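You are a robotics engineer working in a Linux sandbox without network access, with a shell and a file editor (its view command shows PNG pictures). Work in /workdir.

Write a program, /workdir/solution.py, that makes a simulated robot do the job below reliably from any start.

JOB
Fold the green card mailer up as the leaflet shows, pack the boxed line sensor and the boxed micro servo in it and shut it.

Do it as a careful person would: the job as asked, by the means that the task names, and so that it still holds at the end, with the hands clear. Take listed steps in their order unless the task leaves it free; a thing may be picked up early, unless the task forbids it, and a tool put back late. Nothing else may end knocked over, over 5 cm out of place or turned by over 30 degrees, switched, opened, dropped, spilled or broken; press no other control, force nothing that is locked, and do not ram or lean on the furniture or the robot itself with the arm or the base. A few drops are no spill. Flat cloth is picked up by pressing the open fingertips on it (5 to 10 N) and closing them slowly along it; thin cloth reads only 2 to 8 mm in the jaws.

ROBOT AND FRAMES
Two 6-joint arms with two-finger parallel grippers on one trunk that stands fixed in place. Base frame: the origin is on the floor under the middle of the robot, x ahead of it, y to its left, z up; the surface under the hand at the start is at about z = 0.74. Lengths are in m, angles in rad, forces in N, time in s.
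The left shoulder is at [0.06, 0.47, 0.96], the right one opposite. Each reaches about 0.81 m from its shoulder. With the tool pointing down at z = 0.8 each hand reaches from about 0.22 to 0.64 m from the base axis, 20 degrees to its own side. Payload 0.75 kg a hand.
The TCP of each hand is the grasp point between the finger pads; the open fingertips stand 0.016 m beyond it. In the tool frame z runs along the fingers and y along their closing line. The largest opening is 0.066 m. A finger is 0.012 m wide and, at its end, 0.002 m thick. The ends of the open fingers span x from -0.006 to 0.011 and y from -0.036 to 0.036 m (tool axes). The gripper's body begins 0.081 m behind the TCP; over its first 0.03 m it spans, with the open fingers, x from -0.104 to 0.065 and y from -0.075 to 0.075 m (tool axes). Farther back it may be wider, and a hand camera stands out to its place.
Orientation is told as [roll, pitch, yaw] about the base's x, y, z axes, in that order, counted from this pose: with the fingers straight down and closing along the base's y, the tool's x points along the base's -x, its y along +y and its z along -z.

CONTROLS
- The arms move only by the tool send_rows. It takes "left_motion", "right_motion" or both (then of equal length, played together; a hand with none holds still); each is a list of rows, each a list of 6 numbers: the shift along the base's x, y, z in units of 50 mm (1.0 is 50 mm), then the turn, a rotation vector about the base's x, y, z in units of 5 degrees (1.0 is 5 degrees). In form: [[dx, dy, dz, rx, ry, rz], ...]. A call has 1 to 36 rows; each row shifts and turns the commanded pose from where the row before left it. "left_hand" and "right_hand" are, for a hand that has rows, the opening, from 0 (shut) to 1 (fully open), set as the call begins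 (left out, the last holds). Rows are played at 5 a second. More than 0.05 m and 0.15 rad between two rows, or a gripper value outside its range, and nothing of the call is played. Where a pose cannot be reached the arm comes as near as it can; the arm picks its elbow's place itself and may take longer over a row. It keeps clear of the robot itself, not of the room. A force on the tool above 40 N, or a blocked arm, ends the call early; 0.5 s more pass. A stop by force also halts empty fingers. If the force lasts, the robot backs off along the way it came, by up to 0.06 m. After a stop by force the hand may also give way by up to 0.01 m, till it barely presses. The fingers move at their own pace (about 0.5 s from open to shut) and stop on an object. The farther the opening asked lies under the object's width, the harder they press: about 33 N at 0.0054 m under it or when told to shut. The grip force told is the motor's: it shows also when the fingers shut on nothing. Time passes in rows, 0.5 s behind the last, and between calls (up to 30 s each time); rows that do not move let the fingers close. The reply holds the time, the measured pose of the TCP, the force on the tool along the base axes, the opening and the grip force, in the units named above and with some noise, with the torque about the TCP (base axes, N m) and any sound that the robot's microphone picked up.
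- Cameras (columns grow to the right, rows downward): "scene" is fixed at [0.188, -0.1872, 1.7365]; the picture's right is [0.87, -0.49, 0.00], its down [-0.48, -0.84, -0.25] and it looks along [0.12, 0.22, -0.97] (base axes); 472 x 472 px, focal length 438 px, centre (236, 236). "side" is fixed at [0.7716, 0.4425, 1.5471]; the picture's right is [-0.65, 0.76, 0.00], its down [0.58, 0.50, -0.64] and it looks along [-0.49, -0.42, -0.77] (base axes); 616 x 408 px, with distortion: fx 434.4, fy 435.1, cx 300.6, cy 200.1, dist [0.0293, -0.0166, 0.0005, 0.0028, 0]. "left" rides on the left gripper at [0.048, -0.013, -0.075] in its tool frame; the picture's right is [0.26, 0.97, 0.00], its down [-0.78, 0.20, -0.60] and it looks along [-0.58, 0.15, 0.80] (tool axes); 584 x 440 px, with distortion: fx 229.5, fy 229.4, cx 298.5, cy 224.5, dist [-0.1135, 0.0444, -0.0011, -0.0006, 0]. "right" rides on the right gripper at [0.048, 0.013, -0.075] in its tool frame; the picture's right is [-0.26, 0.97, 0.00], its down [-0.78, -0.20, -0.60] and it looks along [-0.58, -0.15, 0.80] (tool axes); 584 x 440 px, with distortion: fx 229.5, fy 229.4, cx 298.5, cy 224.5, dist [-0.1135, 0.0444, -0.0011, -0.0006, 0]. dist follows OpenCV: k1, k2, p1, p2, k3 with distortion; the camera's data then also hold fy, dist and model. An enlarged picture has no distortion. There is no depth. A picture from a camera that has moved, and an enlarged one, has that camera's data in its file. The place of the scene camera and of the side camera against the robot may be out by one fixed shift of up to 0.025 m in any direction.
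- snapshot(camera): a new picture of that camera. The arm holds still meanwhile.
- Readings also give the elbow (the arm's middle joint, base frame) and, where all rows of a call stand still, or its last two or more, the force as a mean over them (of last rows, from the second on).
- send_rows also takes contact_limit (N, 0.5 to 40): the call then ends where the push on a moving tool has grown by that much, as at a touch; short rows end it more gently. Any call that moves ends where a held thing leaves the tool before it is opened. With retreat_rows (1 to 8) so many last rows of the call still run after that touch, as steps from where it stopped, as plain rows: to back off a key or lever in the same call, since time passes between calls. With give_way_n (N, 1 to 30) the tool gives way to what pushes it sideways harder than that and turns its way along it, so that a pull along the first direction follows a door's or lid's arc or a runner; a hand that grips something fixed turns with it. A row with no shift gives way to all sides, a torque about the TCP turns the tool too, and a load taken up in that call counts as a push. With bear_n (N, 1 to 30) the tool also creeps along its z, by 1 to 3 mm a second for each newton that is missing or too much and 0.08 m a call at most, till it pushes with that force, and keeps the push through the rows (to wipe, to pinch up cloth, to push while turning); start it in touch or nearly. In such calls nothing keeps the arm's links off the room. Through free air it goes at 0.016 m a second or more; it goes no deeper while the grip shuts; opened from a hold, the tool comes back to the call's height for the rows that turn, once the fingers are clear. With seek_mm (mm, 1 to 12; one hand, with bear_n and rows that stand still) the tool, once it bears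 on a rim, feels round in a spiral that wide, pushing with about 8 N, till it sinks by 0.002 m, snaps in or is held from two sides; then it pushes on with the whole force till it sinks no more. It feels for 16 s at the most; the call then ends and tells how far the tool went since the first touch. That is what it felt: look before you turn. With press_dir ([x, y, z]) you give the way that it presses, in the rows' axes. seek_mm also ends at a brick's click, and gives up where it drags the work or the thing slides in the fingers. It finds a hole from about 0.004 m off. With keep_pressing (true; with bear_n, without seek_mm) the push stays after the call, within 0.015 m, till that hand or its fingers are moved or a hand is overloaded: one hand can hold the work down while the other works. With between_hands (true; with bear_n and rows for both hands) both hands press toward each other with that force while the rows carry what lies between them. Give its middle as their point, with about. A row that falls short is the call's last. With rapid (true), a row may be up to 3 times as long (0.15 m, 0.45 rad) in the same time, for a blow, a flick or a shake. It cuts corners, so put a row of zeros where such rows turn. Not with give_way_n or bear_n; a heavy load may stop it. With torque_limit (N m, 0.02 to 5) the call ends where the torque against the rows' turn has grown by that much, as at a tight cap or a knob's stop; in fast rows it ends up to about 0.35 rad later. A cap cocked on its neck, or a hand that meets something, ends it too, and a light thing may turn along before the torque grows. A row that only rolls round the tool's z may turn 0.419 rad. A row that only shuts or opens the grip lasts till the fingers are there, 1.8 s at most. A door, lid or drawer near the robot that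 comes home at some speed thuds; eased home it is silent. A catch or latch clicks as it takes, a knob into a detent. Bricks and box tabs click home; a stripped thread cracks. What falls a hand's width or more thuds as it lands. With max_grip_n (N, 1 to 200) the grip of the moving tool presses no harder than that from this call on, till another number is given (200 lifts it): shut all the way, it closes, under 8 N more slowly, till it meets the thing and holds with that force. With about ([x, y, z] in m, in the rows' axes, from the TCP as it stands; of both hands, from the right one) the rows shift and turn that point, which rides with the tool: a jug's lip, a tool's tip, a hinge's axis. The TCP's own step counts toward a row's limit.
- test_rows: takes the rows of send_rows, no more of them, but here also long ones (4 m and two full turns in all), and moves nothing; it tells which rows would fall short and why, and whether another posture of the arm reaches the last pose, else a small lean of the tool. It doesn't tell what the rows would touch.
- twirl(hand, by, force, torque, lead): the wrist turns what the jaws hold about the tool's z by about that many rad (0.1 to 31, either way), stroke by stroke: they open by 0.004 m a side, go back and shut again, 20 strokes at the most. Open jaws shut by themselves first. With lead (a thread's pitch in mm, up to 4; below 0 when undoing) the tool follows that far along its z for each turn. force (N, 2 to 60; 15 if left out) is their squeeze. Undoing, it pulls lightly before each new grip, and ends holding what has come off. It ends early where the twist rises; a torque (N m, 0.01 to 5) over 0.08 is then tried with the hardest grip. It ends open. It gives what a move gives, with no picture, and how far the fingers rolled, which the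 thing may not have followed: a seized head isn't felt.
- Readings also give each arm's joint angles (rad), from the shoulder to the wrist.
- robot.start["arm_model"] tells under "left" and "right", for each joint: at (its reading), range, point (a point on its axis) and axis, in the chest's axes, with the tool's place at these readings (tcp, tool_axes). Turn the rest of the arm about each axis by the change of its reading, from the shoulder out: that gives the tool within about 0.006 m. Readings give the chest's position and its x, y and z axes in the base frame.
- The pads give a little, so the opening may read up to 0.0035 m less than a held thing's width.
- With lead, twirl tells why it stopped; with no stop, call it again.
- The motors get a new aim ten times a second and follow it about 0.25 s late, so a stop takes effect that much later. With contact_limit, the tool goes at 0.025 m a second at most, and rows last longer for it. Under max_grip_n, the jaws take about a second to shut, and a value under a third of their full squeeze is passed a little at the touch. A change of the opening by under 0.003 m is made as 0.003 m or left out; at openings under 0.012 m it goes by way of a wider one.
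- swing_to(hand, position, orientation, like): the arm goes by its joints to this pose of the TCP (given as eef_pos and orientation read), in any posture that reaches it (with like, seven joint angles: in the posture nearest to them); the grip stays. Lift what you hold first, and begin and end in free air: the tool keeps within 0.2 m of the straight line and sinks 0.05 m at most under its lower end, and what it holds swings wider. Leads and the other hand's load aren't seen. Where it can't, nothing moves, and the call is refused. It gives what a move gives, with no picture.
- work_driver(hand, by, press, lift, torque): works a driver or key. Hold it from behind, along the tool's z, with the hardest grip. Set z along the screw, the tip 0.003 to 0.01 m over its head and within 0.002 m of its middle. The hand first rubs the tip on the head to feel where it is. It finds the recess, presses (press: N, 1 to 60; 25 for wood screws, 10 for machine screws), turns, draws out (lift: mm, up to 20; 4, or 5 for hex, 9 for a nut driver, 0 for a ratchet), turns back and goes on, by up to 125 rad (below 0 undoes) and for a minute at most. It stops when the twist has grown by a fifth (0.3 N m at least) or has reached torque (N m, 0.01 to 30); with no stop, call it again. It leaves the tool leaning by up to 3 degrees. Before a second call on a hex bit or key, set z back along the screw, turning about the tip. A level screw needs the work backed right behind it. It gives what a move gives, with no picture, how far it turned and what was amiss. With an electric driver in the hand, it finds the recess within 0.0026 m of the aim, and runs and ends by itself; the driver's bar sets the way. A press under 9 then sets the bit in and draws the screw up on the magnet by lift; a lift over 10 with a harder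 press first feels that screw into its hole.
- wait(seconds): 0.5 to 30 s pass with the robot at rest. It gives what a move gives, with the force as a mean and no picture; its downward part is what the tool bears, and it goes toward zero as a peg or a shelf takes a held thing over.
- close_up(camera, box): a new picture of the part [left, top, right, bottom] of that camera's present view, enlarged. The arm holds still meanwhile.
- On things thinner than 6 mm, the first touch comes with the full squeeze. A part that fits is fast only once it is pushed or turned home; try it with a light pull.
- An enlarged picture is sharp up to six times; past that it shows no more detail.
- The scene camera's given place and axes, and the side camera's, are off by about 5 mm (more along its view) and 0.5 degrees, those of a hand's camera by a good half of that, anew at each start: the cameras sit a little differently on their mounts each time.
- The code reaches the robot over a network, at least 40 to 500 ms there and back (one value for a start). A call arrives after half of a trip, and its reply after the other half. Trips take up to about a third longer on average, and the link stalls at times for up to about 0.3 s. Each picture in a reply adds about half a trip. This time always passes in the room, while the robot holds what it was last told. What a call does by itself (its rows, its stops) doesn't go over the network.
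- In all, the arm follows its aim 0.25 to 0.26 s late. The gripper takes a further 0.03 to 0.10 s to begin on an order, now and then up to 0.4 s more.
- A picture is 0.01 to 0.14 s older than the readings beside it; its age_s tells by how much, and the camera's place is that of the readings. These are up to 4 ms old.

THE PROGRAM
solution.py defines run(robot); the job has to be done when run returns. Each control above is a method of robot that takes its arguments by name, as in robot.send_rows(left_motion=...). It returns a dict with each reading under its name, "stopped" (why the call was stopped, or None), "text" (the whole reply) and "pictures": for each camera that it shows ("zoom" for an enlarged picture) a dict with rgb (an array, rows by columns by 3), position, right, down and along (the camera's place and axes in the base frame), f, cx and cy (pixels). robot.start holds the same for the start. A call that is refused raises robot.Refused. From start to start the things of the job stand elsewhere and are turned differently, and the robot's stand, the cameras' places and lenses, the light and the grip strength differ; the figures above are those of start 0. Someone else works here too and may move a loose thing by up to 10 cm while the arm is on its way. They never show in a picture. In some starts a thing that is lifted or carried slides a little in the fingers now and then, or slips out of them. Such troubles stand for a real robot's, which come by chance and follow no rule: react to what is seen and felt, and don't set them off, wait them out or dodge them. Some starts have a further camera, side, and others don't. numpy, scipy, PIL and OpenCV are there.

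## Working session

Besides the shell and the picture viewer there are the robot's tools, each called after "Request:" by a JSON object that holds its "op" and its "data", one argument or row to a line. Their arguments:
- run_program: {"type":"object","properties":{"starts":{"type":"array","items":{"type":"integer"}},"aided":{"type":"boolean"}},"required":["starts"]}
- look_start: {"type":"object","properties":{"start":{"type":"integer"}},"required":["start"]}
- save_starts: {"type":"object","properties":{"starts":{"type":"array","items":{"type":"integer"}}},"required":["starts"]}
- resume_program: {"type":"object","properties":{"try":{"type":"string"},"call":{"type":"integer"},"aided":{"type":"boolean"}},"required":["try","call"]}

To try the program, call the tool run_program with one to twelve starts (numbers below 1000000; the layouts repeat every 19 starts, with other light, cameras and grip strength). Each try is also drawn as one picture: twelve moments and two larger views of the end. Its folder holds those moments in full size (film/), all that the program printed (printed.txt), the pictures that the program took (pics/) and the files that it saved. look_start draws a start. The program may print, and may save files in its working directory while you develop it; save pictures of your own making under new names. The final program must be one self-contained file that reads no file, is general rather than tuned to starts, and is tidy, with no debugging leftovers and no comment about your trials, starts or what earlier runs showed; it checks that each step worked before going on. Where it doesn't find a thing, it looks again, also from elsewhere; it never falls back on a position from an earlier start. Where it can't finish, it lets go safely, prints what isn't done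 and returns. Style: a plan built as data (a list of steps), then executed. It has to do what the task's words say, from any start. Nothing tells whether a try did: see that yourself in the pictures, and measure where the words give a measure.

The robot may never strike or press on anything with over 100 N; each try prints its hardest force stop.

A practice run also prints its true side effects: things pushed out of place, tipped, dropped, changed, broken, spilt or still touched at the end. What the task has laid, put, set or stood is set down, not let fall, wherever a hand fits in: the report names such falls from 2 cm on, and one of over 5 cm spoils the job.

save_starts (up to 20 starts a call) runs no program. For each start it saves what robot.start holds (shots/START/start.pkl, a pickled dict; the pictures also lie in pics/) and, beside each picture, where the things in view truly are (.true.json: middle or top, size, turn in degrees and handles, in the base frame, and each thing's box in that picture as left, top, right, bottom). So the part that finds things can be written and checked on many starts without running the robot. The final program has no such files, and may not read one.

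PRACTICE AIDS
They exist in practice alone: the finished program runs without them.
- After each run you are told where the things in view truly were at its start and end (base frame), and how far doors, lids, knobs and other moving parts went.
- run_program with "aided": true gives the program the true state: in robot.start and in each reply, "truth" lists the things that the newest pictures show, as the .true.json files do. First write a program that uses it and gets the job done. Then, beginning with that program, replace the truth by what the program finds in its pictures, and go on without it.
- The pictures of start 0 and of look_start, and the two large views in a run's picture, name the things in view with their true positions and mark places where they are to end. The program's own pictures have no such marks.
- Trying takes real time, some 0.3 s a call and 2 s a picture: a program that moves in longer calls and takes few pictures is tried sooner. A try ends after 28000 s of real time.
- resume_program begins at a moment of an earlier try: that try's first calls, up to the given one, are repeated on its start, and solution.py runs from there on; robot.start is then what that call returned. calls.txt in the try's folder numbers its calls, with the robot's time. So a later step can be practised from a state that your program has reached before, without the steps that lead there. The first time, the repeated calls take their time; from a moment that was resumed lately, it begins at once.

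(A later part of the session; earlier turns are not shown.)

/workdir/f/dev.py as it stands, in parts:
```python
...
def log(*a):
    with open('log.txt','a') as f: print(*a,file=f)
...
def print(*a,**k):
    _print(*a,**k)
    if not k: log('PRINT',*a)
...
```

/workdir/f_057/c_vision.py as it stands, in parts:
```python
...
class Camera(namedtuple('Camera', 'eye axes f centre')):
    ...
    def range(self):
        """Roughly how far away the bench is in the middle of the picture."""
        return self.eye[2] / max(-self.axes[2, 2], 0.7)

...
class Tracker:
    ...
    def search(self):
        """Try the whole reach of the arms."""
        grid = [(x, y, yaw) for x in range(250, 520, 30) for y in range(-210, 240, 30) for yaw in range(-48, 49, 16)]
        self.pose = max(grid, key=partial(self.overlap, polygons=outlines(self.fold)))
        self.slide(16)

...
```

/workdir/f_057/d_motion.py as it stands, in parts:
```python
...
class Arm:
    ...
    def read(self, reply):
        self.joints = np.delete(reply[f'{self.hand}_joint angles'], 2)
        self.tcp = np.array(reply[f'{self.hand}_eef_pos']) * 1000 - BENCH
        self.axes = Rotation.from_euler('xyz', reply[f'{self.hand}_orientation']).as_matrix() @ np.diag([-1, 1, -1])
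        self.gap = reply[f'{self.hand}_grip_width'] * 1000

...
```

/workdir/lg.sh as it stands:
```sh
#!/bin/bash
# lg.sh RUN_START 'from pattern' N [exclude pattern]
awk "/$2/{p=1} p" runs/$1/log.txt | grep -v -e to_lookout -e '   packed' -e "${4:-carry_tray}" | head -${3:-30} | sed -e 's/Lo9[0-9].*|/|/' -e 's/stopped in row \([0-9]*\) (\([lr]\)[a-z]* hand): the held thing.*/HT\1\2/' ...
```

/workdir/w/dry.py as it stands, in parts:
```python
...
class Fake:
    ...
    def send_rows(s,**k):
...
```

```bash
cd /workdir; cat > /tmp/rolls.py <<'E'
import re,glob,sys
for d in sorted(glob.glob('runs/05[2-7]_start*')):
    try: L=open(d+'/log.txt').read().split('\n')
    except: continue
    for i,l in enumerate(L):
        if l.startswith('STEP roll'):
            s=l.split()[3][0].upper(); att=l.split()[-1]; B=[]
            for m in L[i+1:]:
                if 'SURVEY' in m: break
                if 'roll_side' in m: B.append(m)
            k=[j for j,m in enumerate(B) if re.search(s.lower()+r'\[[^ ]* [^ ]* [^ ]*\]e[^g]*g(7|8|9|10|11) ',m)]
            if len(k)<3: print(d[5:],s,att,'short',len(B)); continue
            def f(m):
                a=re.search(r'[lr](\[.*?\])e\[.*?\]F(\[.*?\])g(\d+)',m); t=re.search(s+r't(\d+) '+s+r'i(\d+)',m); 
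                return f"{a[1]}F{a[2]}g{a[3]} {t[1] if t else '?'}/{t[2] if t else '?'}"
            fb=re.search(r'F(\d+) B(\d+)',B[k[-1]+1]); ck=[j-k[-1] for j,m in enumerate(B) if 'click' in m]
            print(d[5:],s,att,f(B[k[-2]]),'>',f(B[k[-1]]),fb[0] if fb else '',ck)
E
python3 /tmp/rolls.py | sed -e 's/_start/_/' | awk '{print}' | cut -c1-120 | tail -90
```

```text
055_38 L 0 [-1 87 17]F[2 -3 1]g9 71/109 > [-2 89 5]F[-1 -2 7]g9 81/99 F90 B91 [0]
055_38 R 0 [-3 -86 16]F[2 3 0]g9 71/109 > [-4 -88 5]F[-2 -2 11]g9 81/99 F90 B91 [0]
055_39 L 0 [-3 87 14]F[2 -2 -2]g9 70/110 > [-3 88 6]F[-1 0 9]g9 81/99 F86 B91 [0]
055_39 R 0 [-2 -86 15]F[1 2 -0]g9 71/109 > [-3 -88 5]F[1 2 8]g9 81/100 F86 B91 [0]
055_40 L 0 [-2 87 17]F[1 -3 1]g9 71/109 > [-3 89 6]F[-2 -1 8]g9 81/100 F86 B91 [0]
055_40 R 0 [-0 -87 15]F[0 3 -0]g8 70/110 > [0 -87 14]F[-3 -3 20]g8 80/100 F86 B91 [0]
055_41 L 0 [-2 85 16]F[0 -2 0]g9 72/109 > [-3 87 6]F[1 -1 10]g9 81/100 F87 B91 [0]
055_41 R 0 [-2 -87 15]F[1 3 -1]g8 71/109 > [-2 -87 14]F[-4 -2 19]g9 78/103 F87 B91 [1]
055_42 L 0 [-3 89 14]F[-0 -1 -0]g9 71/109 > [-4 90 5]F[-1 -0 10]g9 81/99 F86 B91 [0]
055_42 R 0 [-0 -85 14]F[1 4 2]g9 70/110 > [-1 -86 6]F[1 3 9]g9 81/99 F86 B91 [0]
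055_43 L 0 [-3 89 10]F[2 -3 -2]g9 72/108 > [-3 88 5]F[-1 1 11]g9 81/100 F86 B91 [0]
055_43 R 0 [-3 -87 16]F[0 2 0]g8 72/109 > [-3 -87 16]F[-6 -4 23]g8 72/108 F86 B91 [4]
055_44 L 0 [-0 86 19]F[1 -3 0]g9 71/109 > [-1 88 8]F[0 -1 10]g9 82/99 F86 B91 [0]
055_44 R 0 [-3 -88 16]F[2 2 -1]g9 71/109 > [-3 -88 7]F[1 2 9]g9 81/99 F86 B91 [0]
055_45 L 0 [0 88 15]F[1 -3 -1]g9 71/109 > [-1 89 6]F[-0 -1 8]g9 81/99 F86 B91 [0]
055_45 R 0 [-1 -86 18]F[0 2 -0]g8 72/109 > [-0 -87 13]F[-3 -3 18]g9 82/99 F86 B91 [0]
055_46 L 0 [-2 86 17]F[1 -1 0]g9 72/108 > [-2 87 7]F[2 -1 8]g9 82/99 F87 B91 [0]
055_46 R 0 [-2 -88 14]F[2 2 -0]g9 71/109 > [-3 -90 5]F[-3 -3 14]g9 81/99 F87 B91 [0]
055_47 L 0 [-2 83 16]F[0 -2 2]g9 70/110 > [-3 84 6]F[1 -4 9]g9 81/100 F91 B91 [0]
055_47 R 0 [-0 -83 17]F[1 4 2]g8 71/109 > [-0 -83 16]F[-3 -2 20]g8 73/107 F89 B91 [2]
055_48 L 0 [-4 86 17]F[2 -3 0]g8 71/109 > [-3 86 16]F[-6 6 24]g8 73/107 F86 B91 [2]
055_48 R 0 [-2 -89 16]F[2 2 -1]g9 71/109 > [-3 -90 8]F[-0 -0 9]g9 81/99 F86 B91 [0]
055_49 L 0 [-3 89 17]F[1 -1 -1]g9 71/109 > [-3 89 6]F[0 -2 6]g9 82/98 F86 B90 [0]
055_49 R 0 [-2 -84 18]F[1 1 -0]g8 70/110 > [-2 -84 13]F[-1 2 14]g9 80/100 F86 B90 [0]
056_50 L 0 [-2 88 16]F[1 -2 -1]g9 71/109 > [-3 89 7]F[1 -2 8]g9 81/99 F86 B91 [0]
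056_50 R 0 [-0 -86 16]F[2 4 2]g9 74/106 > [-2 -88 6]F[-1 -0 12]g9 82/98 F86 B91 [0]
056_51 L 0 [-1 87 16]F[3 -4 -0]g9 70/110 > [-2 89 5]F[1 -3 8]g9 81/100 F86 B91 [0]
056_51 R 0 [-2 -90 16]F[-1 -0 0]g9 71/109 > [-3 -91 6]F[0 0 9]g9 82/99 F86 B91 [0]
056_52 L 0 [-2 85 16]F[2 -4 -1]g8 71/110 > [-1 85 16]F[-5 6 22]g8 72/108 F86 B91 []
056_52 R 0 [-1 -86 17]F[1 2 -0]g8 71/109 > [-1 -86 16]F[-6 -6 23]g8 72/108 F86 B91 [4]
056_53 L 0 [-2 85 16]F[2 -3 -0]g9 71/110 > [-3 86 8]F[3 -2 8]g9 80/100 F86 B91 [0]
056_53 R 0 [-4 -90 10]F[2 2 -3]g9 70/110 > [-4 -91 5]F[0 0 7]g9 80/100 F86 B91 [0]
056_54 L 0 [-2 86 18]F[0 -2 1]g9 70/110 > [-3 87 7]F[0 -1 7]g9 81/99 F91 B91 [0]
056_54 R 0 [-1 -86 18]F[2 4 0]g8 70/110 > [-1 -86 17]F[-3 -1 19]g9 73/107 F91 B91 [2]
056_55 L 0 [-2 85 17]F[2 -3 2]g8 71/110 > [-1 84 17]F[-5 5 23]g8 72/108 F86 B90 [4]
056_55 R 0 [-2 -87 18]F[2 2 -0]g8 71/109 > [-1 -87 17]F[-6 -4 21]g8 72/108 F86 B90 []
056_55 R 1 [-4 -90 10]F[2 2 1]g9 ?/? > [-4 -91 5]F[-1 -1 10]g9 ?/? F86 B90 [0]
056_56 L 0 [-1 87 16]F[2 -2 -0]g9 70/110 > [-2 88 6]F[0 -2 8]g9 81/99 F86 B90 [0]
056_56 R 0 [-0 -86 17]F[1 4 0]g9 71/109 > [-1 -88 6]F[1 2 7]g9 82/98 F86 B90 [0]
056_57 L 0 [-3 85 17]F[1 -2 1]g8 70/110 > [-4 87 6]F[1 -2 7]g9 82/98 F86 B91 [0]
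056_57 R 0 [-2 -85 16]F[2 4 -1]g8 70/110 > [-1 -85 15]F[-3 -2 19]g8 72/108 F86 B91 [2]
056_58 L 0 [-2 88 16]F[1 -3 -1]g9 76/104 > [-2 89 6]F[1 -2 7]g9 81/99 F89 B91 [0]
056_58 R 0 [-0 -84 18]F[1 4 3]g9 75/105 > [-1 -86 8]F[1 3 9]g9 82/99 F88 B91 [0]
056_59 L 0 short 13
056_59 L 1 [-2 85 17]F[3 -4 2]g9 71/109 > [-3 86 7]F[1 -3 9]g9 81/100 F86 B91 [0]
056_59 R 0 [-3 -88 14]F[0 3 0]g9 71/109 > [-3 -89 5]F[-1 2 8]g9 80/100 F86 B91 [0]
056_60 L 0 [-1 84 18]F[2 -4 2]g8 71/109 > [-0 84 17]F[-5 3 21]g9 80/100 F86 B91 [0]
056_60 R 0 [-1 -86 16]F[2 4 2]g9 70/110 > [-2 -87 6]F[1 2 9]g9 81/100 F86 B91 [0]
056_61 L 0 [-4 86 12]F[0 -1 -1]g8 70/110 > [-3 86 11]F[-4 2 19]g8 73/107 F85 B90 [2]
056_61 R 0 [-2 -88 14]F[1 2 -1]g8 80/100 > [-1 -88 13]F[-5 -4 20]g8 80/100 F86 B89 [0]
057_62 L 0 [-2 83 18]F[2 -5 1]g9 70/110 > [-3 86 6]F[0 -3 8]g9 70/110 F87 B91 []
057_62 L 1 [-6 91 10]F[-0 -1 -2]g9 69/111 > [-5 90 6]F[-2 2 9]g9 70/110 F88 B91 []
057_62 L 2 [-5 90 9]F[2 -3 -2]g9 69/111 > [-5 90 6]F[-2 1 11]g9 70/110 F88 B91 []
057_62 L 3 [-3 87 11]F[2 -4 -0]g9 ?/? > [-3 88 6]F[-1 -0 8]g9 ?/? F86 B91 []
057_62 L 4 [-3 89 10]F[2 -4 1]g9 69/111 > [-3 89 6]F[-2 2 10]g9 80/100 F86 B91 [0]
057_62 R 0 [-1 -84 19]F[1 5 2]g9 71/109 > [-2 -86 9]F[1 1 9]g9 81/99 F86 B91 [0]
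057_63 L 0 [-2 89 15]F[2 -3 1]g9 72/109 > [-3 90 7]F[1 -2 8]g9 81/99 F86 B91 [0]
057_63 R 0 [-3 -86 15]F[1 5 1]g9 69/111 > [-4 -87 5]F[-2 -1 10]g9 82/98 F86 B91 [0]
057_65 L 0 [-0 86 15]F[2 -4 1]g9 71/109 > [-2 88 6]F[-0 -1 10]g9 81/99 F87 B91 [0]
057_65 R 0 [-1 -85 16]F[2 4 1]g8 70/110 > [-1 -85 16]F[-3 -2 19]g8 71/109 F87 B91 []
057_66 L 0 [-3 86 17]F[2 -3 -0]g9 70/110 > [-3 87 7]F[1 -3 8]g9 70/110 F87 B91 []
057_66 L 1 [-2 90 9]F[2 -4 -1]g9 70/110 > [-3 90 6]F[-2 1 11]g9 79/101 F87 B91 []
057_66 R 0 [-2 -84 17]F[0 3 2]g8 71/109 > [-3 -86 7]F[1 2 8]g9 82/98 F87 B91 [0]
057_67 L 0 short 12
057_67 L 1 [-4 88 12]F[2 -3 -2]g9 71/109 > [-4 89 5]F[-2 1 12]g9 81/99 F86 B91 [0]
057_67 R 0 [-2 -87 17]F[-1 1 0]g9 72/108 > [-2 -89 5]F[1 1 7]g9 82/98 F86 B91 [0]
057_70 L 0 [-2 86 18]F[2 -2 2]g8 73/107 > [-1 86 17]F[-6 7 23]g8 77/103 F88 B91 [1]
057_70 R 0 [-1 -86 17]F[2 2 -0]g9 72/108 > [-2 -88 6]F[1 1 9]g9 81/99 F87 B91 [0]
057_71 L 0 [-3 88 11]F[1 -2 -2]g9 71/109 > [-4 89 6]F[-1 -1 11]g9 80/100 F85 B90 [0]
057_71 R 0 [-2 -88 16]F[-1 -0 -1]g9 79/102 > [-2 -87 5]F[1 2 10]g9 82/98 F85 B89 [0]
057_72 L 0 [-3 85 16]F[1 -3 1]g9 71/109 > [-5 87 6]F[-1 -2 10]g10 81/99 F86 B88 [0]
057_72 R 0 [-3 -86 17]F[1 4 1]g8 71/109 > [-2 -86 16]F[-6 -4 21]g8 73/108 F86 B88 [2]
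057_73 L 0 [-3 86 16]F[3 -4 2]g9 69/111 > [-3 86 7]F[0 -1 10]g9 70/110 F85 B91 []
057_73 L 1 [-4 87 11]F[2 -3 -3]g9 70/110 > [-4 87 7]F[-1 0 11]g9 77/103 F87 B91 []
057_73 R 0 [-3 -87 18]F[0 2 1]g9 70/110 > [-3 -88 10]F[2 2 9]g9 81/99 F87 B91 [0]
```

```bash
cd /workdir; ls runs/057_start62 | head -5; grep -n -E ' (46[0-9]|50[3-9])\.[0-9]' runs/057_start62/calls.txt | cut -c1-150; head -3 runs/057_start62/calls.txt | cut -c1-200; ls runs/057_start62/state_04*
```

```text
calls.txt
film
film.png
log.txt
pics
232:232 460.3 s send_rows
233:233 463.3 s send_rows
234:234 466.9 s send_rows
235:235 467.0 s close_up
236:236 467.1 s close_up
237:237 467.2 s close_up
253:253 504.1 s send_rows
254:254 505.5 s send_rows
255:255 507.5 s send_rows
256:256 509.3 s send_rows
1 3.6 s send_rows
2 3.7 s close_up
3 4.1 s close_up
runs/057_start62/state_0429.0.pkl
runs/057_start62/state_0466.9.pkl
```

```bash
cd /workdir; ./lg.sh 057_start67 'STEP roll the left side wall over 0' 16;  ./lg.sh 057_start73 'STEP roll the left side wall over 0' 24 | tail -13; ./lg.sh 056_start55 'STEP roll the right side wall over 0' 24 | tail -13
```

```text
STEP roll the left side wall over 0
  472 roll_side:1258 l[-3 199 124]e[1 -2 2]F[2 -0 2]g48 r[-13 -34 96]e[1 -1 1]F[-3 -4 0]g0 M[400 0 -1] F87 B83 
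  474 roll_side:1259 l[-4 198 81]e[0 -2 2]F[0 -1 2]g48 r[3 -33 15]e[3 0 1]F[-2 -2 1]g0 M[400 0 -1] F87 B83 
  476 roll_side:1260 r[3 -34 4]e[3 -1 -1]F[4 4 12]g0 M[400 0 -1] F87 B83 
  478 roll_side:1261 l[-5 103 83]e[-0 3 -1]F[-2 5 1]g48 M[400 -1 -1] F87 B83 Lo90 Lt30 
  479 roll_side:1263 l[-2 87 73]e[2 4 -0]F[-3 6 2]g48 M[400 -1 -1] F87 B83 Lo90 Lt56 Li10 
  480 roll_side:1264 l[-1 79 66]e[3 3 1]F[-2 4 3]g48 M[400 -1 -1] F87 B83 Lo90 Lt75 Li10 
  483 roll_side:1265 r[-12 -97 141]e[3 3 1]F[3 3 -1]g0 M[400 -1 -1] F87 B83 Lo90 Lt75 Li9 
  494 roll_side:1266 r[106 -184 125]e[1 1 -0]F[-3 -0 -0]g0 M[399 -3 -1] F87 B83 Lo90 Lt75 Li8 
  496 roll_side:1267 r[108 -75 85]e[-0 3 0]F[-4 -2 2]g0 M[399 -3 -1] F87 B83 Lo90 Lt75 Li8 
  498 roll_side:1268 r[65 -80 84]e[3 -2 -1]F[6 2 -2]g0 M[399 -3 -1] F87 B83 Lo90 Lt76 Li8 
SABOTAGE ['roll_side', 10, 'stop']
  499 roll_side:1269 l[-1 76 48]e[2 -0 3]F[-2 5 4]g48 M[399 -4 -1] F87 B83 Lo90 Lt99 Li14 
PRINT Setback while trying to roll the left side wall over: sabotage
  500 withdraw:965 l[-1 74 47]e[-0 -1 -1]F[-4 4 4]g59 r[64 -80 84]e[-0 0 0]F[4 1 -2]g8 M[397 -6 -2] F87 B83 Lo90 Lt99 Li14 
  503 withdraw:966 l[-5 194 164]e[-3 -2 -6]F[2 -3 -1]g59 r[40 -198 177]e[-1 5 7]F[3 2 -1]g8 M[390 -51 5] F87 B83 Lo52 Lt53 
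  489 roll_side:1269 l[-2 73 50]e[1 -3 4]F[-3 4 4]g48 M[403 4 0] F84 B91 Lo90 Lt91 Li23 
  491 roll_side:1272 l[-3 74 32]e[0 -3 4]F[-1 3 4]g38 M[402 5 0] F84 B91 Lo90 Lt94 Li45 
  492 roll_side:1273 l[-3 82 16]e[0 -1 4]F[-1 0 8]g26 M[402 7 -1] F85 B90 Lo90 Lt94 Li66 
  494 roll_side:1275 l[-3 85 16]e[0 -3 4]F[2 -4 1]g8 M[403 1 0] F85 B91 Lo90 Lt69 Li111 Lbe90 
  495 roll_side:1279 l[-3 86 16]e[0 -2 4]F[3 -4 2]g9 M[403 2 0] F85 B91 Lo90 Lt69 Li111 
  497 roll_side:1280 l[-3 86 7]e[-0 -2 2]F[0 -1 10]g9 M[402 3 0] F85 B91 Lo90 Lt70 Li110 Lbe90 
  499 roll_side:1281 r[109 -186 126]e[4 -1 1]F[6 2 -2]g0 M[402 3 0] F85 B91 Lo90 Lt70 Li110 Lbe90 
  511 roll_side:1282 r[-18 -45 106]e[-4 -0 -4]F[-2 -4 1]g0 M[403 3 0] F85 B91 Lo90 Lt70 Li110 Lbe90 
  512 roll_side:1283 r[-1 -40 17]e[-1 -0 3]F[-2 -3 1]g0 M[403 3 0] F85 B91 Lo90 Lt70 Li110 Lbe90 
  514 roll_side:1284 r[-1 -41 5]e[-1 -1 0]F[-1 1 13]g0 M[403 3 0] F85 B91 Lo90 Lt70 Li110 Lbe90 
  515 roll_side:1285 l[-2 92 12]e[1 2 0]F[3 -3 -2]g30 M[403 3 0] F85 B91 Lo90 Lt70 Li107 Lbe90 
  516 roll_side:1286 l[-3 104 19]e[0 0 -1]F[3 -4 -2]g66 M[403 3 0] F85 B91 Lo90 Lt70 Li107 Lbe90 
  519 roll_side:1287 l[-18 167 151]e[2 -3 1]F[3 -2 -0]g66 M[403 3 0] F85 B91 Lo90 Lt70 Li107 Lbe90 
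  626 roll_side:1281 r[-0 -78 48]e[3 -2 3]F[-2 -4 3]g48 M[402 -4 0] F86 B90 Ro90 Rt99 Ri14 
  628 roll_side:1282 r[-1 -77 33]e[2 -0 5]F[-2 -4 3]g36 M[402 -6 0] F86 B90 Ro90 Rt99 Ri39 
  629 roll_side:1283 r[-2 -82 16]e[1 1 4]F[-1 0 7]g27 M[400 -6 1] F86 B90 Ro90 Rt98 Ri61 
  631 roll_side:1285 r[-2 -86 18]e[1 2 6]F[1 2 0]g8 M[401 -2 0] F86 B90 Ro90 Rt71 Ri109 Rbe90 
  633 roll_side:1289 r[-2 -87 18]e[1 1 6]F[2 2 -0]g8 M[401 -2 0]/1 F86 B90 Ro90 Rt71 Ri109 Rbe90 
  635 roll_side:1290 r[-1 -87 17]e[2 1 12]F[-6 -4 21]g8 M[402 -2 0] F86 B90 Ro90 Rt72 Ri108 Rbe90 
  637 roll_side:1291 l[111 189 125]e[6 4 -0]F[5 -2 -2]g0 M[402 -2 0] F86 B90 Ro90 Rt72 Ri108 Rbe90 
  649 roll_side:1292 l[-14 48 111]e[-1 3 1]F[-3 3 -0]g0 M[403 -1 0] F86 B90 Ro90 Rt75 Ri105 Rbe90 
  650 roll_side:1293 l[-0 42 13]e[-0 2 -1]F[-3 4 0]g0 M[403 -1 0] F86 B90 Ro90 Rt75 Ri105 Rbe90 
  652 roll_side:1294 l[1 42 5]e[1 2 0]F[-2 0 14]g0 M[403 -1 0] F86 B90 Ro90 Rt75 Ri105 Rbe90 
  654 roll_side:1295 r[-4 -91 12]e[-1 -1 -0]F[2 3 -2]g29 M[403 -1 0] F86 B90 Ro90 Rt76 Ri103 Rbe90 
  655 roll_side:1296 r[-1 -106 20]e[2 -2 0]F[4 3 -3]g66 M[403 -1 0] F86 B90 Ro90 Rt78 Ri102 Rbe90 
  658 roll_side:1297 r[-18 -168 151]e[2 2 1]F[3 3 -0]g66 M[403 -1 0] F86 B90 Ro90 Rt78 Ri102 Rbe90 
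```

```bash
cd /workdir; sed -n 253,263p runs/057_start62/calls.txt; rm SABOTAGE; cat > solution.py <<'E'
import numpy as np
def run(robot):
    def show(tag,r):
        t={x['name'].replace('green card mailer ',''):x['now'] for x in r.get('truth',[]) if 'now' in x}
        print(tag,round(r['time_s'],1),np.round(np.array(r['left_eef_pos'])*1000,1),r['left_wrist_force'],r['left_grip_width'],r['left_gripper_force'],{k:v for k,v in t.items() if k.startswith('left') and 'wing' not in k or k in('front wall','back wall')},'click' if 'click' in r.get('text','') else '',r.get('stopped'))
        return r
    show('start',robot.start)
    def mv(dz,n,rest,**k): return show(f'{dz} {k}',robot.send_rows(left_motion=[[0,0,dz/50/n,0,0,0]]*n+[[0]*6]*rest,**k))
    for g in (10,3,16):
        mv(0,1,2,left_hand=15/66,max_grip_n=200)
        mv(22,4,2)
        mv(0,1,5,left_hand=0,max_grip_n=g)
        for i in range(4): r=mv(-5.5,2,1)
        r=mv(0,1,5)
E
```

```text
253 504.1 s send_rows
254 505.5 s send_rows
255 507.5 s send_rows
256 509.3 s send_rows
257 517.1 s send_rows
258 520.6 s send_rows
259 522.2 s send_rows
260 523.9 s send_rows
261 525.5 s send_rows
262 526.7 s send_rows
263 529.1 s send_rows
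```

Request:
{"op": "resume_program", "data": {
  "try": "057_start62",
  "call": 260,
  "aided": true
}}

```text
start 62: the program ran to its end; ended at 567 s after 24 calls; force stops 0; side effects: post box is still touched; post box left side is still touched; post box left inner is still touched; picture: runs/058_start62/film.png
truly, at the start (base frame, m): green card mailer middle [0.344, 0.042, 0.741], turned -119.0 degrees; boxed line sensor middle [0.4, -0.221, 0.748], turned -89.0 degrees; green card mailer inside top [0.348, 0.04, 0.743], turned -119.0 degrees; boxed micro servo middle [0.437, 0.369, 0.748], turned -115.0 degrees; green card mailer right back ear middle [0.36, -0.097, 0.741], turned to 0.0 degrees (shut 90.0, open 0.0); green card mailer right outer wall middle [0.284, -0.065, 0.741], turned to -0.0 degrees (shut 90.0, open 0.0); green card mailer right wall top middle [0.268, -0.094, 0.741], turned to 0.0 degrees (shut 90.0, open 0.0); green card mailer back wall middle [0.417, 0.001, 0.741], turned to -0.0 degrees (shut 90.0, open 0.0); green card mailer right inner wall middle [0.252, -0.122, 0.741], turned to 0.0 degrees (shut 90.0, open 0.0); green card mailer right lid wing middle [0.438, -0.13, 0.741], turned to 0.0 degrees (shut 90.0, open 0.0); green card mailer right front ear middle [0.217, -0.017, 0.741], turned to -0.0 degrees (shut 90.0, open 0.0); green card mailer left front ear middle [0.329, 0.181, 0.741], turned to -0.0 degrees (shut 90.0, open 0.0); green card mailer left outer wall middle [0.405, 0.149, 0.741], turned to -0.0 degrees (shut 90.0, open 0.0); green card mailer left wall top middle [0.421, 0.178, 0.741], turned to 0.0 degrees (shut 90.0, open 0.0); green card mailer lid middle [0.488, -0.039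, 0.741], turned to -0.0 degrees (shut 90.0, open 0.0); green card mailer left inner wall middle [0.437, 0.206, 0.741], turned to 0.0 degrees (shut 90.0, open 0.0)
truly, at the end (base frame, m): green card mailer middle [0.39, 0.007, 0.741], turned -89.0 degrees; boxed line sensor middle [0.399, -0.38, 0.748], turned -89.0 degrees; green card mailer inside top [0.394, 0.007, 0.743], turned -89.0 degrees; boxed micro servo middle [0.437, 0.369, 0.748], turned -115.0 degrees; green card mailer left outer wall middle [0.388, 0.1, 0.771], turned to 90.0 degrees (shut 90.0, open 0.0); green card mailer left inner wall middle [0.388, 0.094, 0.774], turned to 109.9 degrees (shut 90.0, open 0.0); green card mailer left front ear middle [0.356, 0.096, 0.771], turned to 89.5 degrees (shut 90.0, open 0.0); green card mailer left back ear middle [0.418, 0.098, 0.769], turned to 89.5 degrees (shut 90.0, open 0.0); green card mailer left wall top middle [0.388, 0.097, 0.802], turned to 70.2 degrees (shut 90.0, open 0.0); green card mailer right front ear middle [0.36, -0.084, 0.771], turned to 90.2 degrees (shut 90.0, open 0.0); green card mailer right back ear middle [0.421, -0.082, 0.769], turned to 90.2 degrees (shut 90.0, open 0.0); green card mailer front wall middle [0.334, 0.006, 0.771], turned to 86.7 degrees (shut 90.0, open 0.0); green card mailer right outer wall middle [0.392, -0.108, 0.762], turned to 42.6 degrees (shut 90.0, open 0.0); green card mailer back wall middle [0.443, 0.008, 0.771], turned to 91.4 degrees (shut 90.0, open 0.0); green card mailer right wall top middle [0.393, -0.131, 0.785], turned to 23.6 degrees (shut 90.0, open 0.0); green card mailer left lid wing middle [0.437, 0.111, 0.853], turned to 4.3 degrees (shut 90.0, open 0.0)
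truly, parts that move: green card mailer right back ear turns from 90 (shut) to 0 (open) degrees: 0 at the start, -66.5 to 152.8 on the way, 90.2 at the end; green card mailer right outer wall turns from 90 (shut) to 0 (open) degrees: -0 at the start, -0.3 to 90.5 on the way, 42.6 at the end; green card mailer right wall top turns from 90 (shut) to 0 (open) degrees: 0 at the start, -1.1 to 54.3 on the way, 23.6 at the end; green card mailer back wall turns from 90 (shut) to 0 (open) degrees: -0 at the start, -0.1 to 158.7 on the way, 91.4 at the end; green card mailer right inner wall turns from 90 (shut) to 0 (open) degrees: 0 at the start, 0 to 13.8 on the way, 3.5 at the end; green card mailer right lid wing turns from 90 (shut) to 0 (open) degrees: 0 at the start, 0 to 2.2 on the way, 1.5 at the end; green card mailer right front ear turns from 90 (shut) to 0 (open) degrees: -0 at the start, -47.3 to 152.9 on the way, 90.2 at the end; green card mailer left front ear turns from 90 (shut) to 0 (open) degrees: -0 at the start, -47.3 to 153.5 on the way, 89.5 at the end
l': 110.6, 'left front ear': 89.5, 'left back ear': 89.5, 'left wall top': 69.4, 'front wall': 86.7, 'back wall': 91.4}  None
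-5.5 {} 552.5 [381.3  99.6 758.9] [-7.4, 4.6, 17.5] 0.0094 1.9 {'left outer wall': 90.0, 'left inner wall': 110.6, 'left front ear': 89.5, 'left back ear': 89.5, 'left wall top': 69.4, 'front wall': 86.7, 'back wall': 91.4}  None
0 {} 554.3 [381.8  99.3 758.8] [-7.0, 4.6, 18.3] 0.0094 1.8 {'left outer wall': 90.0, 'left inner wall': 110.6, 'left front ear': 89.5, 'left back ear': 89.5, 'left wall top': 69.4, 'front wall': 86.7, 'back wall': 91.4}  None
0 {'left_hand': 0.22727272727272727, 'max_grip_n': 200} 556.5 [381.8  99.5 759.2] [-0.5, -0.1, 1.1] 0.0155 0.2 {'left outer wall': 89.8, 'left inner wall': 108.0, 'left front ear': 89.5, 'left back ear': 89.5, 'left wall top': 69.6, 'front wall': 86.7, 'back wall': 91.4}  None
22 {} 558.3 [380.3 103.1 759.9] [3.4, -4.7, -4.7] 0.0158 1.8 {'left outer wall': 90.0, 'left inner wall': 110.5, 'left front ear': 89.5, 'left back ear': 89.5, 'left wall top': 69.5, 'front wall': 86.7, 'back wall': 91.4}  None
0 {'left_hand': 0, 'max_grip_n': 16} 560.5 [378.3 101.2 760.5] [0.7, -5.4, -0.3] 0.0086 15.4 {'left outer wall': 90.0, 'left inner wall': 110.9, 'left front ear': 89.5, 'left back ear': 89.5, 'left wall top': 69.2, 'front wall': 86.7, 'back wall': 91.4}  None
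-5.5 {} 561.7 [378.4 101.1 760.6] [0.3, -2.3, -0.6] 0.0086 15.0 {'left outer wall': 90.0, 'left inner wall': 110.9, 'left front ear': 89.5, 'left back ear': 89.5, 'left wall top': 69.1, 'front wall': 86.7, 'back wall': 91.4}  None
-5.5 {} 562.9 [380.1 100.9 760. ] [-3.6, 0.7, 3.2] 0.0086 15.0 {'left outer wall': 90.0, 'left inner wall': 110.8, 'left front ear': 89.5, 'left back ear': 89.5, 'left wall top': 69.2, 'front wall': 86.7, 'back wall': 91.4}  None
-5.5 {} 564.0 [381.1 100.6 759.9] [-5.3, 2.3, 11.9] 0.0086 15.3 {'left outer wall': 90.0, 'left inner wall': 110.7, 'left front ear': 89.5, 'left back ear': 89.5, 'left wall top': 69.4, 'front wall': 86.7, 'back wall': 91.4}  None
-5.5 {} 565.2 [381.9 100.4 759.8] [-8.5, 6.0, 19.1] 0.0086 14.8 {'left outer wall': 90.0, 'left inner wall': 110.3, 'left front ear': 89.5, 'left back ear': 89.5, 'left wall top': 69.8, 'front wall': 86.7, 'back wall': 91.4}  None
0 {} 567.0 [382.  100.3 759.7] [-8.4, 5.3, 19.0] 0.0086 15.2 {'left outer wall': 90.0, 'left inner wall': 109.9, 'left front ear': 89.5, 'left back ear': 89.5, 'left wall top': 70.2, 'front wall': 86.7, 'back wall': 91.4}  None
```

```bash
cd /workdir; sed -e "s/'left //g; s/ wall//g; s/'//g" runs/058_start62/printed.txt | cut -c1-210
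```

```text
start 523.9 [387.9  96.9 759.1] [1.9, -2.6, 7.6] 0.009 5.4 {outer: 89.9, inner: 109.5, front ear: 89.5, back ear: 89.5, top: 70.6, front: 86.7, back: 91.4}  None
0 {left_hand: 0.22727272727272727, max_grip_n: 200} 525.1 [388.1  98.3 758.7] [-1.2, 0.3, 11.7] 0.0148 0.0 {outer: 89.9, inner: 108.9, front ear: 89.5, back ear: 89.5, top: 70.0, front: 86.7, back: 91.4}  None
22 {} 526.9 [381.7 101.1 760.1] [4.0, -8.9, -6.3] 0.0158 2.9 {outer: 90.0, inner: 110.1, front ear: 89.5, back ear: 89.5, top: 70.0, front: 86.7, back: 91.4}  None
0 {left_hand: 0, max_grip_n: 10} 529.3 [379.1  99.7 760.3] [3.4, -9.2, 0.4] 0.0086 20.0 {outer: 90.0, inner: 110.5, front ear: 89.5, back ear: 89.5, top: 69.6, front: 86.7, back: 91.4}  None
-5.5 {} 530.4 [379.1  99.7 760.2] [0.4, -3.6, 0.4] 0.0086 20.4 {outer: 90.0, inner: 110.5, front ear: 89.5, back ear: 89.5, top: 69.6, front: 86.7, back: 91.4}  None
-5.5 {} 531.6 [379.3  99.7 760.3] [-2.2, -1.7, 2.6] 0.0086 20.3 {outer: 90.0, inner: 110.5, front ear: 89.5, back ear: 89.5, top: 69.6, front: 86.7, back: 91.4}  None
-5.5 {} 532.8 [380.   99.5 760.2] [-6.0, 2.3, 9.7] 0.0086 20.1 {outer: 90.0, inner: 110.3, front ear: 89.5, back ear: 89.5, top: 69.8, front: 86.7, back: 91.4}  None
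-5.5 {} 534.0 [380.7  99.2 760.2] [-8.6, 5.4, 18.7] 0.0083 20.0 {outer: 90.0, inner: 110.1, front ear: 89.5, back ear: 89.5, top: 70.0, front: 86.7, back: 91.4}  None
0 {} 535.8 [380.9  99.2 760.2] [-8.1, 5.3, 17.7] 0.0083 20.1 {outer: 90.0, inner: 109.9, front ear: 89.5, back ear: 89.5, top: 70.2, front: 86.7, back: 91.4}  None
0 {left_hand: 0.22727272727272727, max_grip_n: 200} 538.4 [380.5  99.1 760.1] [-0.1, -0.6, 0.3] 0.0155 0.1 {outer: 89.8, inner: 107.8, front ear: 89.5, back ear: 89.5, top: 69.6, front: 86.7, back: 91.4}  None
22 {} 540.2 [380.3 102.4 759.8] [2.2, -4.5, -4.7] 0.0162 1.7 {outer: 90.0, inner: 110.5, front ear: 89.5, back ear: 89.5, top: 69.5, front: 86.7, back: 91.4}  None
0 {left_hand: 0, max_grip_n: 3} 547.3 [379.2 101.4 760.8] [3.4, -6.7, -4.7] 0.0126 2.2 {outer: 90.0, inner: 110.6, front ear: 89.5, back ear: 89.5, top: 69.5, front: 86.7, back: 91.4}  None
-5.5 {} 549.0 [379.8 100.2 760.7] [0.6, -4.7, -0.9] 0.0094 2.7 {outer: 90.0, inner: 110.6, front ear: 89.5, back ear: 89.5, top: 69.4, front: 86.7, back: 91.4}  None
-5.5 {} 550.2 [380.3 100.1 760.4] [-0.9, -1.1, 1.9] 0.0094 1.9 {outer: 90.0, inner: 110.6, front ear: 89.5, back ear: 89.5, top: 69.5, front: 86.7, back: 91.4}  None
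-5.5 {} 551.3 [380.8  99.9 759.2] [-3.8, 1.2, 7.4] 0.0094 1.8 {outer: 90.0, inner: 110.6, front ear: 89.5, back ear: 89.5, top: 69.4, front: 86.7, back: 91.4}  None
-5.5 {} 552.5 [381.3  99.6 758.9] [-7.4, 4.6, 17.5] 0.0094 1.9 {outer: 90.0, inner: 110.6, front ear: 89.5, back ear: 89.5, top: 69.4, front: 86.7, back: 91.4}  None
0 {} 554.3 [381.8  99.3 758.8] [-7.0, 4.6, 18.3] 0.0094 1.8 {outer: 90.0, inner: 110.6, front ear: 89.5, back ear: 89.5, top: 69.4, front: 86.7, back: 91.4}  None
0 {left_hand: 0.22727272727272727, max_grip_n: 200} 556.5 [381.8  99.5 759.2] [-0.5, -0.1, 1.1] 0.0155 0.2 {outer: 89.8, inner: 108.0, front ear: 89.5, back ear: 89.5, top: 69.6, front: 86.7, back: 91.4}  None
22 {} 558.3 [380.3 103.1 759.9] [3.4, -4.7, -4.7] 0.0158 1.8 {outer: 90.0, inner: 110.5, front ear: 89.5, back ear: 89.5, top: 69.5, front: 86.7, back: 91.4}  None
0 {left_hand: 0, max_grip_n: 16} 560.5 [378.3 101.2 760.5] [0.7, -5.4, -0.3] 0.0086 15.4 {outer: 90.0, inner: 110.9, front ear: 89.5, back ear: 89.5, top: 69.2, front: 86.7, back: 91.4}  None
-5.5 {} 561.7 [378.4 101.1 760.6] [0.3, -2.3, -0.6] 0.0086 15.0 {outer: 90.0, inner: 110.9, front ear: 89.5, back ear: 89.5, top: 69.1, front: 86.7, back: 91.4}  None
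-5.5 {} 562.9 [380.1 100.9 760. ] [-3.6, 0.7, 3.2] 0.0086 15.0 {outer: 90.0, inner: 110.8, front ear: 89.5, back ear: 89.5, top: 69.2, front: 86.7, back: 91.4}  None
-5.5 {} 564.0 [381.1 100.6 759.9] [-5.3, 2.3, 11.9] 0.0086 15.3 {outer: 90.0, inner: 110.7, front ear: 89.5, back ear: 89.5, top: 69.4, front: 86.7, back: 91.4}  None
-5.5 {} 565.2 [381.9 100.4 759.8] [-8.5, 6.0, 19.1] 0.0086 14.8 {outer: 90.0, inner: 110.3, front ear: 89.5, back ear: 89.5, top: 69.8, front: 86.7, back: 91.4}  None
0 {} 567.0 [382.  100.3 759.7] [-8.4, 5.3, 19.0] 0.0086 15.2 {outer: 90.0, inner: 109.9, front ear: 89.5, back ear: 89.5, top: 70.2, front: 86.7, back: 91.4}  None
```

```bash
cd /workdir; cat > solution.py <<'E'
import numpy as np
def run(robot):
    S={}
    def show(tag,r):
        t={x['name'].replace('green card mailer ',''):x['now'] for x in r.get('truth',[]) if 'now' in x}
        o,tp,i=[t.get('left '+k,0) for k in('outer wall','wall top','inner wall')]
        S['p']=np.array(r['left_eef_pos'])*1000
        with open('log.txt','a') as f: print(tag,round(r['time_s'],1),np.round(S['p'],1),r['left_wrist_force'],r['left_grip_width'],r['left_gripper_force'],o,tp,i,'sum %.1f'%(o+tp+i),'click' if 'click' in r.get('text','') else '',r.get('stopped') or '',file=f)
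        return r
    show('start',robot.start); p0=S['p'].copy()
    def mv(d,n,rest,**k): return show(f'{np.round(d)} {list(k.values())}',robot.send_rows(left_motion=[[*(np.array(d)/50/n),0,0,0]]*n+[[0]*6]*rest,**k))
    for g in (3,5,16):
        mv((0,0,0),1,2,left_hand=20/66,max_grip_n=200)
        mv((0,0,36),6,2)
        mv((0,0,0),1,5,left_hand=0,max_grip_n=33 if g<10 else g)
        if g<10: mv((0,0,0),1,3,left_hand=0,max_grip_n=g)
        for i in range(6): r=mv((0,0,-6),2,0)
    print('done')
E
```

```text
(no output)
```

Request:
{"op": "resume_program", "data": {
  "try": "057_start62",
  "call": 260,
  "aided": true
}}

```text
start 62: the program ran to its end; ended at 564 s after 29 calls; force stops 0; side effects: post box is still touched; post box left side is still touched; post box left inner is still touched; picture: runs/059_start62/film.png
truly, at the start (base frame, m): green card mailer middle [0.344, 0.042, 0.741], turned -119.0 degrees; boxed line sensor middle [0.4, -0.221, 0.748], turned -89.0 degrees; green card mailer inside top [0.348, 0.04, 0.743], turned -119.0 degrees; boxed micro servo middle [0.437, 0.369, 0.748], turned -115.0 degrees; green card mailer right back ear middle [0.36, -0.097, 0.741], turned to 0.0 degrees (shut 90.0, open 0.0); green card mailer right outer wall middle [0.284, -0.065, 0.741], turned to -0.0 degrees (shut 90.0, open 0.0); green card mailer right wall top middle [0.268, -0.094, 0.741], turned to 0.0 degrees (shut 90.0, open 0.0); green card mailer back wall middle [0.417, 0.001, 0.741], turned to -0.0 degrees (shut 90.0, open 0.0); green card mailer right inner wall middle [0.252, -0.122, 0.741], turned to 0.0 degrees (shut 90.0, open 0.0); green card mailer right lid wing middle [0.438, -0.13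, 0.741], turned to 0.0 degrees (shut 90.0, open 0.0); green card mailer right front ear middle [0.217, -0.017, 0.741], turned to -0.0 degrees (shut 90.0, open 0.0); green card mailer left front ear middle [0.329, 0.181, 0.741], turned to -0.0 degrees (shut 90.0, open 0.0); green card mailer left outer wall middle [0.405, 0.149, 0.741], turned to -0.0 degrees (shut 90.0, open 0.0); green card mailer left wall top middle [0.421, 0.178, 0.741], turned to 0.0 degrees (shut 90.0, open 0.0); green card mailer lid middle [0.488, -0.039, 0.741], turned to -0.0 degrees (shut 90.0, open 0.0); green card mailer left inner wall middle [0.437, 0.206, 0.741], turned to 0.0 degrees (shut 90.0, open 0.0)
truly, at the end (base frame, m): green card mailer middle [0.392, 0.009, 0.741], turned -90.0 degrees; boxed line sensor middle [0.399, -0.38, 0.748], turned -89.0 degrees; green card mailer inside top [0.396, 0.009, 0.743], turned -90.0 degrees; boxed micro servo middle [0.437, 0.369, 0.748], turned -115.0 degrees; green card mailer left outer wall middle [0.392, 0.102, 0.771], turned to 90.0 degrees (shut 90.0, open 0.0); green card mailer left inner wall middle [0.392, 0.096, 0.774], turned to 110.1 degrees (shut 90.0, open 0.0); green card mailer left front ear middle [0.36, 0.099, 0.771], turned to 89.5 degrees (shut 90.0, open 0.0); green card mailer left wall top middle [0.392, 0.099, 0.802], turned to 70.0 degrees (shut 90.0, open 0.0); green card mailer left back ear middle [0.422, 0.099, 0.769], turned to 89.5 degrees (shut 90.0, open 0.0); green card mailer right front ear middle [0.359, -0.081, 0.771], turned to 90.2 degrees (shut 90.0, open 0.0); green card mailer right back ear middle [0.421, -0.081, 0.769], turned to 90.1 degrees (shut 90.0, open 0.0); green card mailer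 right outer wall middle [0.391, -0.106, 0.762], turned to 42.5 degrees (shut 90.0, open 0.0); green card mailer front wall middle [0.336, 0.009, 0.771], turned to 86.5 degrees (shut 90.0, open 0.0); green card mailer back wall middle [0.445, 0.009, 0.771], turned to 91.4 degrees (shut 90.0, open 0.0); green card mailer right wall top middle [0.391, -0.129, 0.785], turned to 23.6 degrees (shut 90.0, open 0.0); green card mailer left lid wing middle [0.441, 0.112, 0.853], turned to 4.3 degrees (shut 90.0, open 0.0)
truly, parts that move: green card mailer right back ear turns from 90 (shut) to 0 (open) degrees: 0 at the start, 0 to 90.2 on the way, 90.1 at the end; green card mailer right outer wall turns from 90 (shut) to 0 (open) degrees: -0 at the start, -0 to 42.8 on the way, 42.5 at the end; green card mailer right wall top turns from 90 (shut) to 0 (open) degrees: 0 at the start, 0 to 23.6 on the way, 23.6 at the end; green card mailer back wall turns from 90 (shut) to 0 (open) degrees: -0 at the start, -0 to 91.4 on the way, 91.4 at the end; green card mailer right inner wall turns from 90 (shut) to 0 (open) degrees: 0 at the start, 0 to 3.5 on the way, 3.5 at the end; green card mailer right lid wing turns from 90 (shut) to 0 (open) degrees: 0 at the start, 0 to 0 on the way, 0 at the end; green card mailer right front ear turns from 90 (shut) to 0 (open) degrees: -0 at the start, -0 to 90.3 on the way, 90.2 at the end; green card mailer left front ear turns from 90 (shut) to 0 (open) degrees: -0 at the start, -0 to 89.5 on the way, 89.5 at the end
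done
```

```bash
cd /workdir; cat runs/059_start62/log.txt | cut -c1-150
```

```text
start 523.9 [387.9  96.9 759.1] [1.9, -2.6, 7.6] 0.009 5.4 89.9 70.6 109.5 sum 270.0  
[0 0 0] [0.30303030303030304, 200] 525.3 [388.2 100.4 758.8] [-2.4, 2.0, 14.2] 0.0194 0.0 89.8 70.0 108.9 sum 268.7  
[ 0  0 36] [] 527.5 [381.2 103.1 774.1] [3.4, -6.7, -4.7] 0.0205 1.7 90.0 68.7 111.2 sum 269.9  
[0 0 0] [0, 33] 529.5 [379.7 101.3 774.3] [2.0, -6.3, 0.4] 0.0083 32.9 90.0 68.6 111.5 sum 270.1  
[0 0 0] [0, 3] 530.9 [379.7 101.4 774.4] [3.3, -7.4, 0.2] 0.009 4.3 90.0 68.5 111.4 sum 269.9  
[ 0  0 -6] [] 531.8 [379.9 101.4 774.1] [0.9, -4.2, 0.3] 0.009 4.2 90.0 68.5 111.4 sum 269.9  
[ 0  0 -6] [] 532.8 [380.7 101.1 774. ] [-1.9, 0.3, 5.8] 0.009 3.8 90.0 68.6 111.4 sum 270.0  
[ 0  0 -6] [] 533.8 [381.9 101.1 772.1] [-2.5, 1.0, 7.2] 0.0094 4.3 90.0 68.8 111.2 sum 270.0  
[ 0  0 -6] [] 534.8 [383.8 101.1 767.4] [-2.5, 1.7, 8.1] 0.0094 4.8 90.0 69.3 110.8 sum 270.1  
[ 0  0 -6] [] 535.8 [384.8 101.2 761.7] [-2.6, 1.6, 8.5] 0.0094 3.9 90.0 69.6 110.5 sum 270.1  
[ 0  0 -6] [] 536.7 [385.2 101.2 759. ] [-5.4, 3.9, 13.2] 0.0094 4.4 90.0 69.7 110.3 sum 270.0  
[0 0 0] [0.30303030303030304, 200] 539.2 [385.3 101.  759.3] [0.6, 0.0, -0.4] 0.0202 0.6 89.5 70.9 103.3 sum 263.7  
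[ 0  0 36] [] 541.4 [381.  106.7 771.4] [1.3, -4.6, -4.2] 0.0209 1.9 90.0 69.2 110.8 sum 270.0  
[0 0 0] [0, 33] 543.3 [378.8 103.9 772.5] [1.8, -5.0, -1.0] 0.0083 32.8 90.0 68.8 111.3 sum 270.1  
[0 0 0] [0, 5] 544.7 [378.8 103.8 772.7] [1.6, -5.2, 0.1] 0.009 7.5 90.0 68.7 111.3 sum 270.0  
[ 0  0 -6] [] 545.7 [380.5 103.9 772.5] [0.6, -2.0, 0.7] 0.009 7.4 90.0 68.7 111.3 sum 270.0  
[ 0  0 -6] [] 546.7 [381.9 103.4 771.5] [-0.5, 0.0, 0.2] 0.009 7.6 90.0 68.7 111.3 sum 270.0  
[ 0  0 -6] [] 547.7 [382.7 103.1 771.3] [-3.5, 3.6, 8.1] 0.009 7.3 90.0 68.8 111.2 sum 270.0  
[ 0  0 -6] [] 549.1 [384.5 103.1 767.2] [-3.9, 3.5, 9.8] 0.009 6.1 90.0 69.4 110.6 sum 270.0  
[ 0  0 -6] [] 550.1 [386.1 102.7 763.1] [-3.6, 3.3, 10.1] 0.0094 6.6 90.0 69.6 110.4 sum 270.0  
[ 0  0 -6] [] 551.1 [386.9 102.8 759.2] [-3.1, 4.1, 13.8] 0.009 6.1 90.0 69.7 110.4 sum 270.1  
[0 0 0] [0.30303030303030304, 200] 553.8 [386.9 102.6 759.3] [0.6, -0.2, -0.3] 0.0202 0.1 89.5 70.8 103.7 sum 264.0  
[ 0  0 36] [] 555.9 [381.4 107.2 772.5] [2.6, -2.9, -2.3] 0.0202 0.5 89.9 69.4 109.0 sum 268.3  
[0 0 0] [0, 16] 558.5 [380.  104.1 773.7] [3.6, -5.8, 0.2] 0.0086 20.9 90.0 69.0 111.1 sum 270.1  
[ 0  0 -6] [] 559.5 [380.3 104.  773.5] [0.0, -2.0, 0.9] 0.0083 20.9 90.0 68.9 111.1 sum 270.0  
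[ 0  0 -6] [] 560.5 [381.6 103.9 773.5] [-2.8, 2.1, 4.3] 0.0083 21.0 90.0 68.9 111.1 sum 270.0  
[ 0  0 -6] [] 561.5 [382.9 103.3 773.3] [-5.4, 4.3, 12.5] 0.0083 20.8 90.0 68.9 111.1 sum 270.0  
[ 0  0 -6] [] 562.4 [383.8 103.2 773.3] [-8.4, 7.5, 19.0] 0.0083 20.9 90.0 69.0 111.1 sum 270.1  
[ 0  0 -6] [] 563.4 [384.8 102.5 773.2] [-11.9, 10.1, 25.8] 0.0083 20.9 90.0 69.3 110.7 sum 270.0  
[ 0  0 -6] [] 564.4 [385.9 102.1 771.5] [-13.1, 13.2, 29.2] 0.0086 21.0 90.0 70.0 110.1 sum 270.1  
```

```bash
cd /workdir; python3 - <<'E'
s=open('solution.py').read()
s=s[:s.index('    for g in')]+'''    mv((0,0,0),1,2,left_hand=26/66,max_grip_n=200)
    mv((0,0,40),6,2)
    for i in range(8): r=mv((0,1.6,-5),2,0)
    mv((0,-10,0),2,2)
    mv((0,0,62),8,2)
    mv((0,0,0),1,5,left_hand=0,max_grip_n=5)
    for i in range(6): r=mv((0,0,-10),3,0)
'''
open('solution.py','w').write(s)
E
```

```text
(no output)
```

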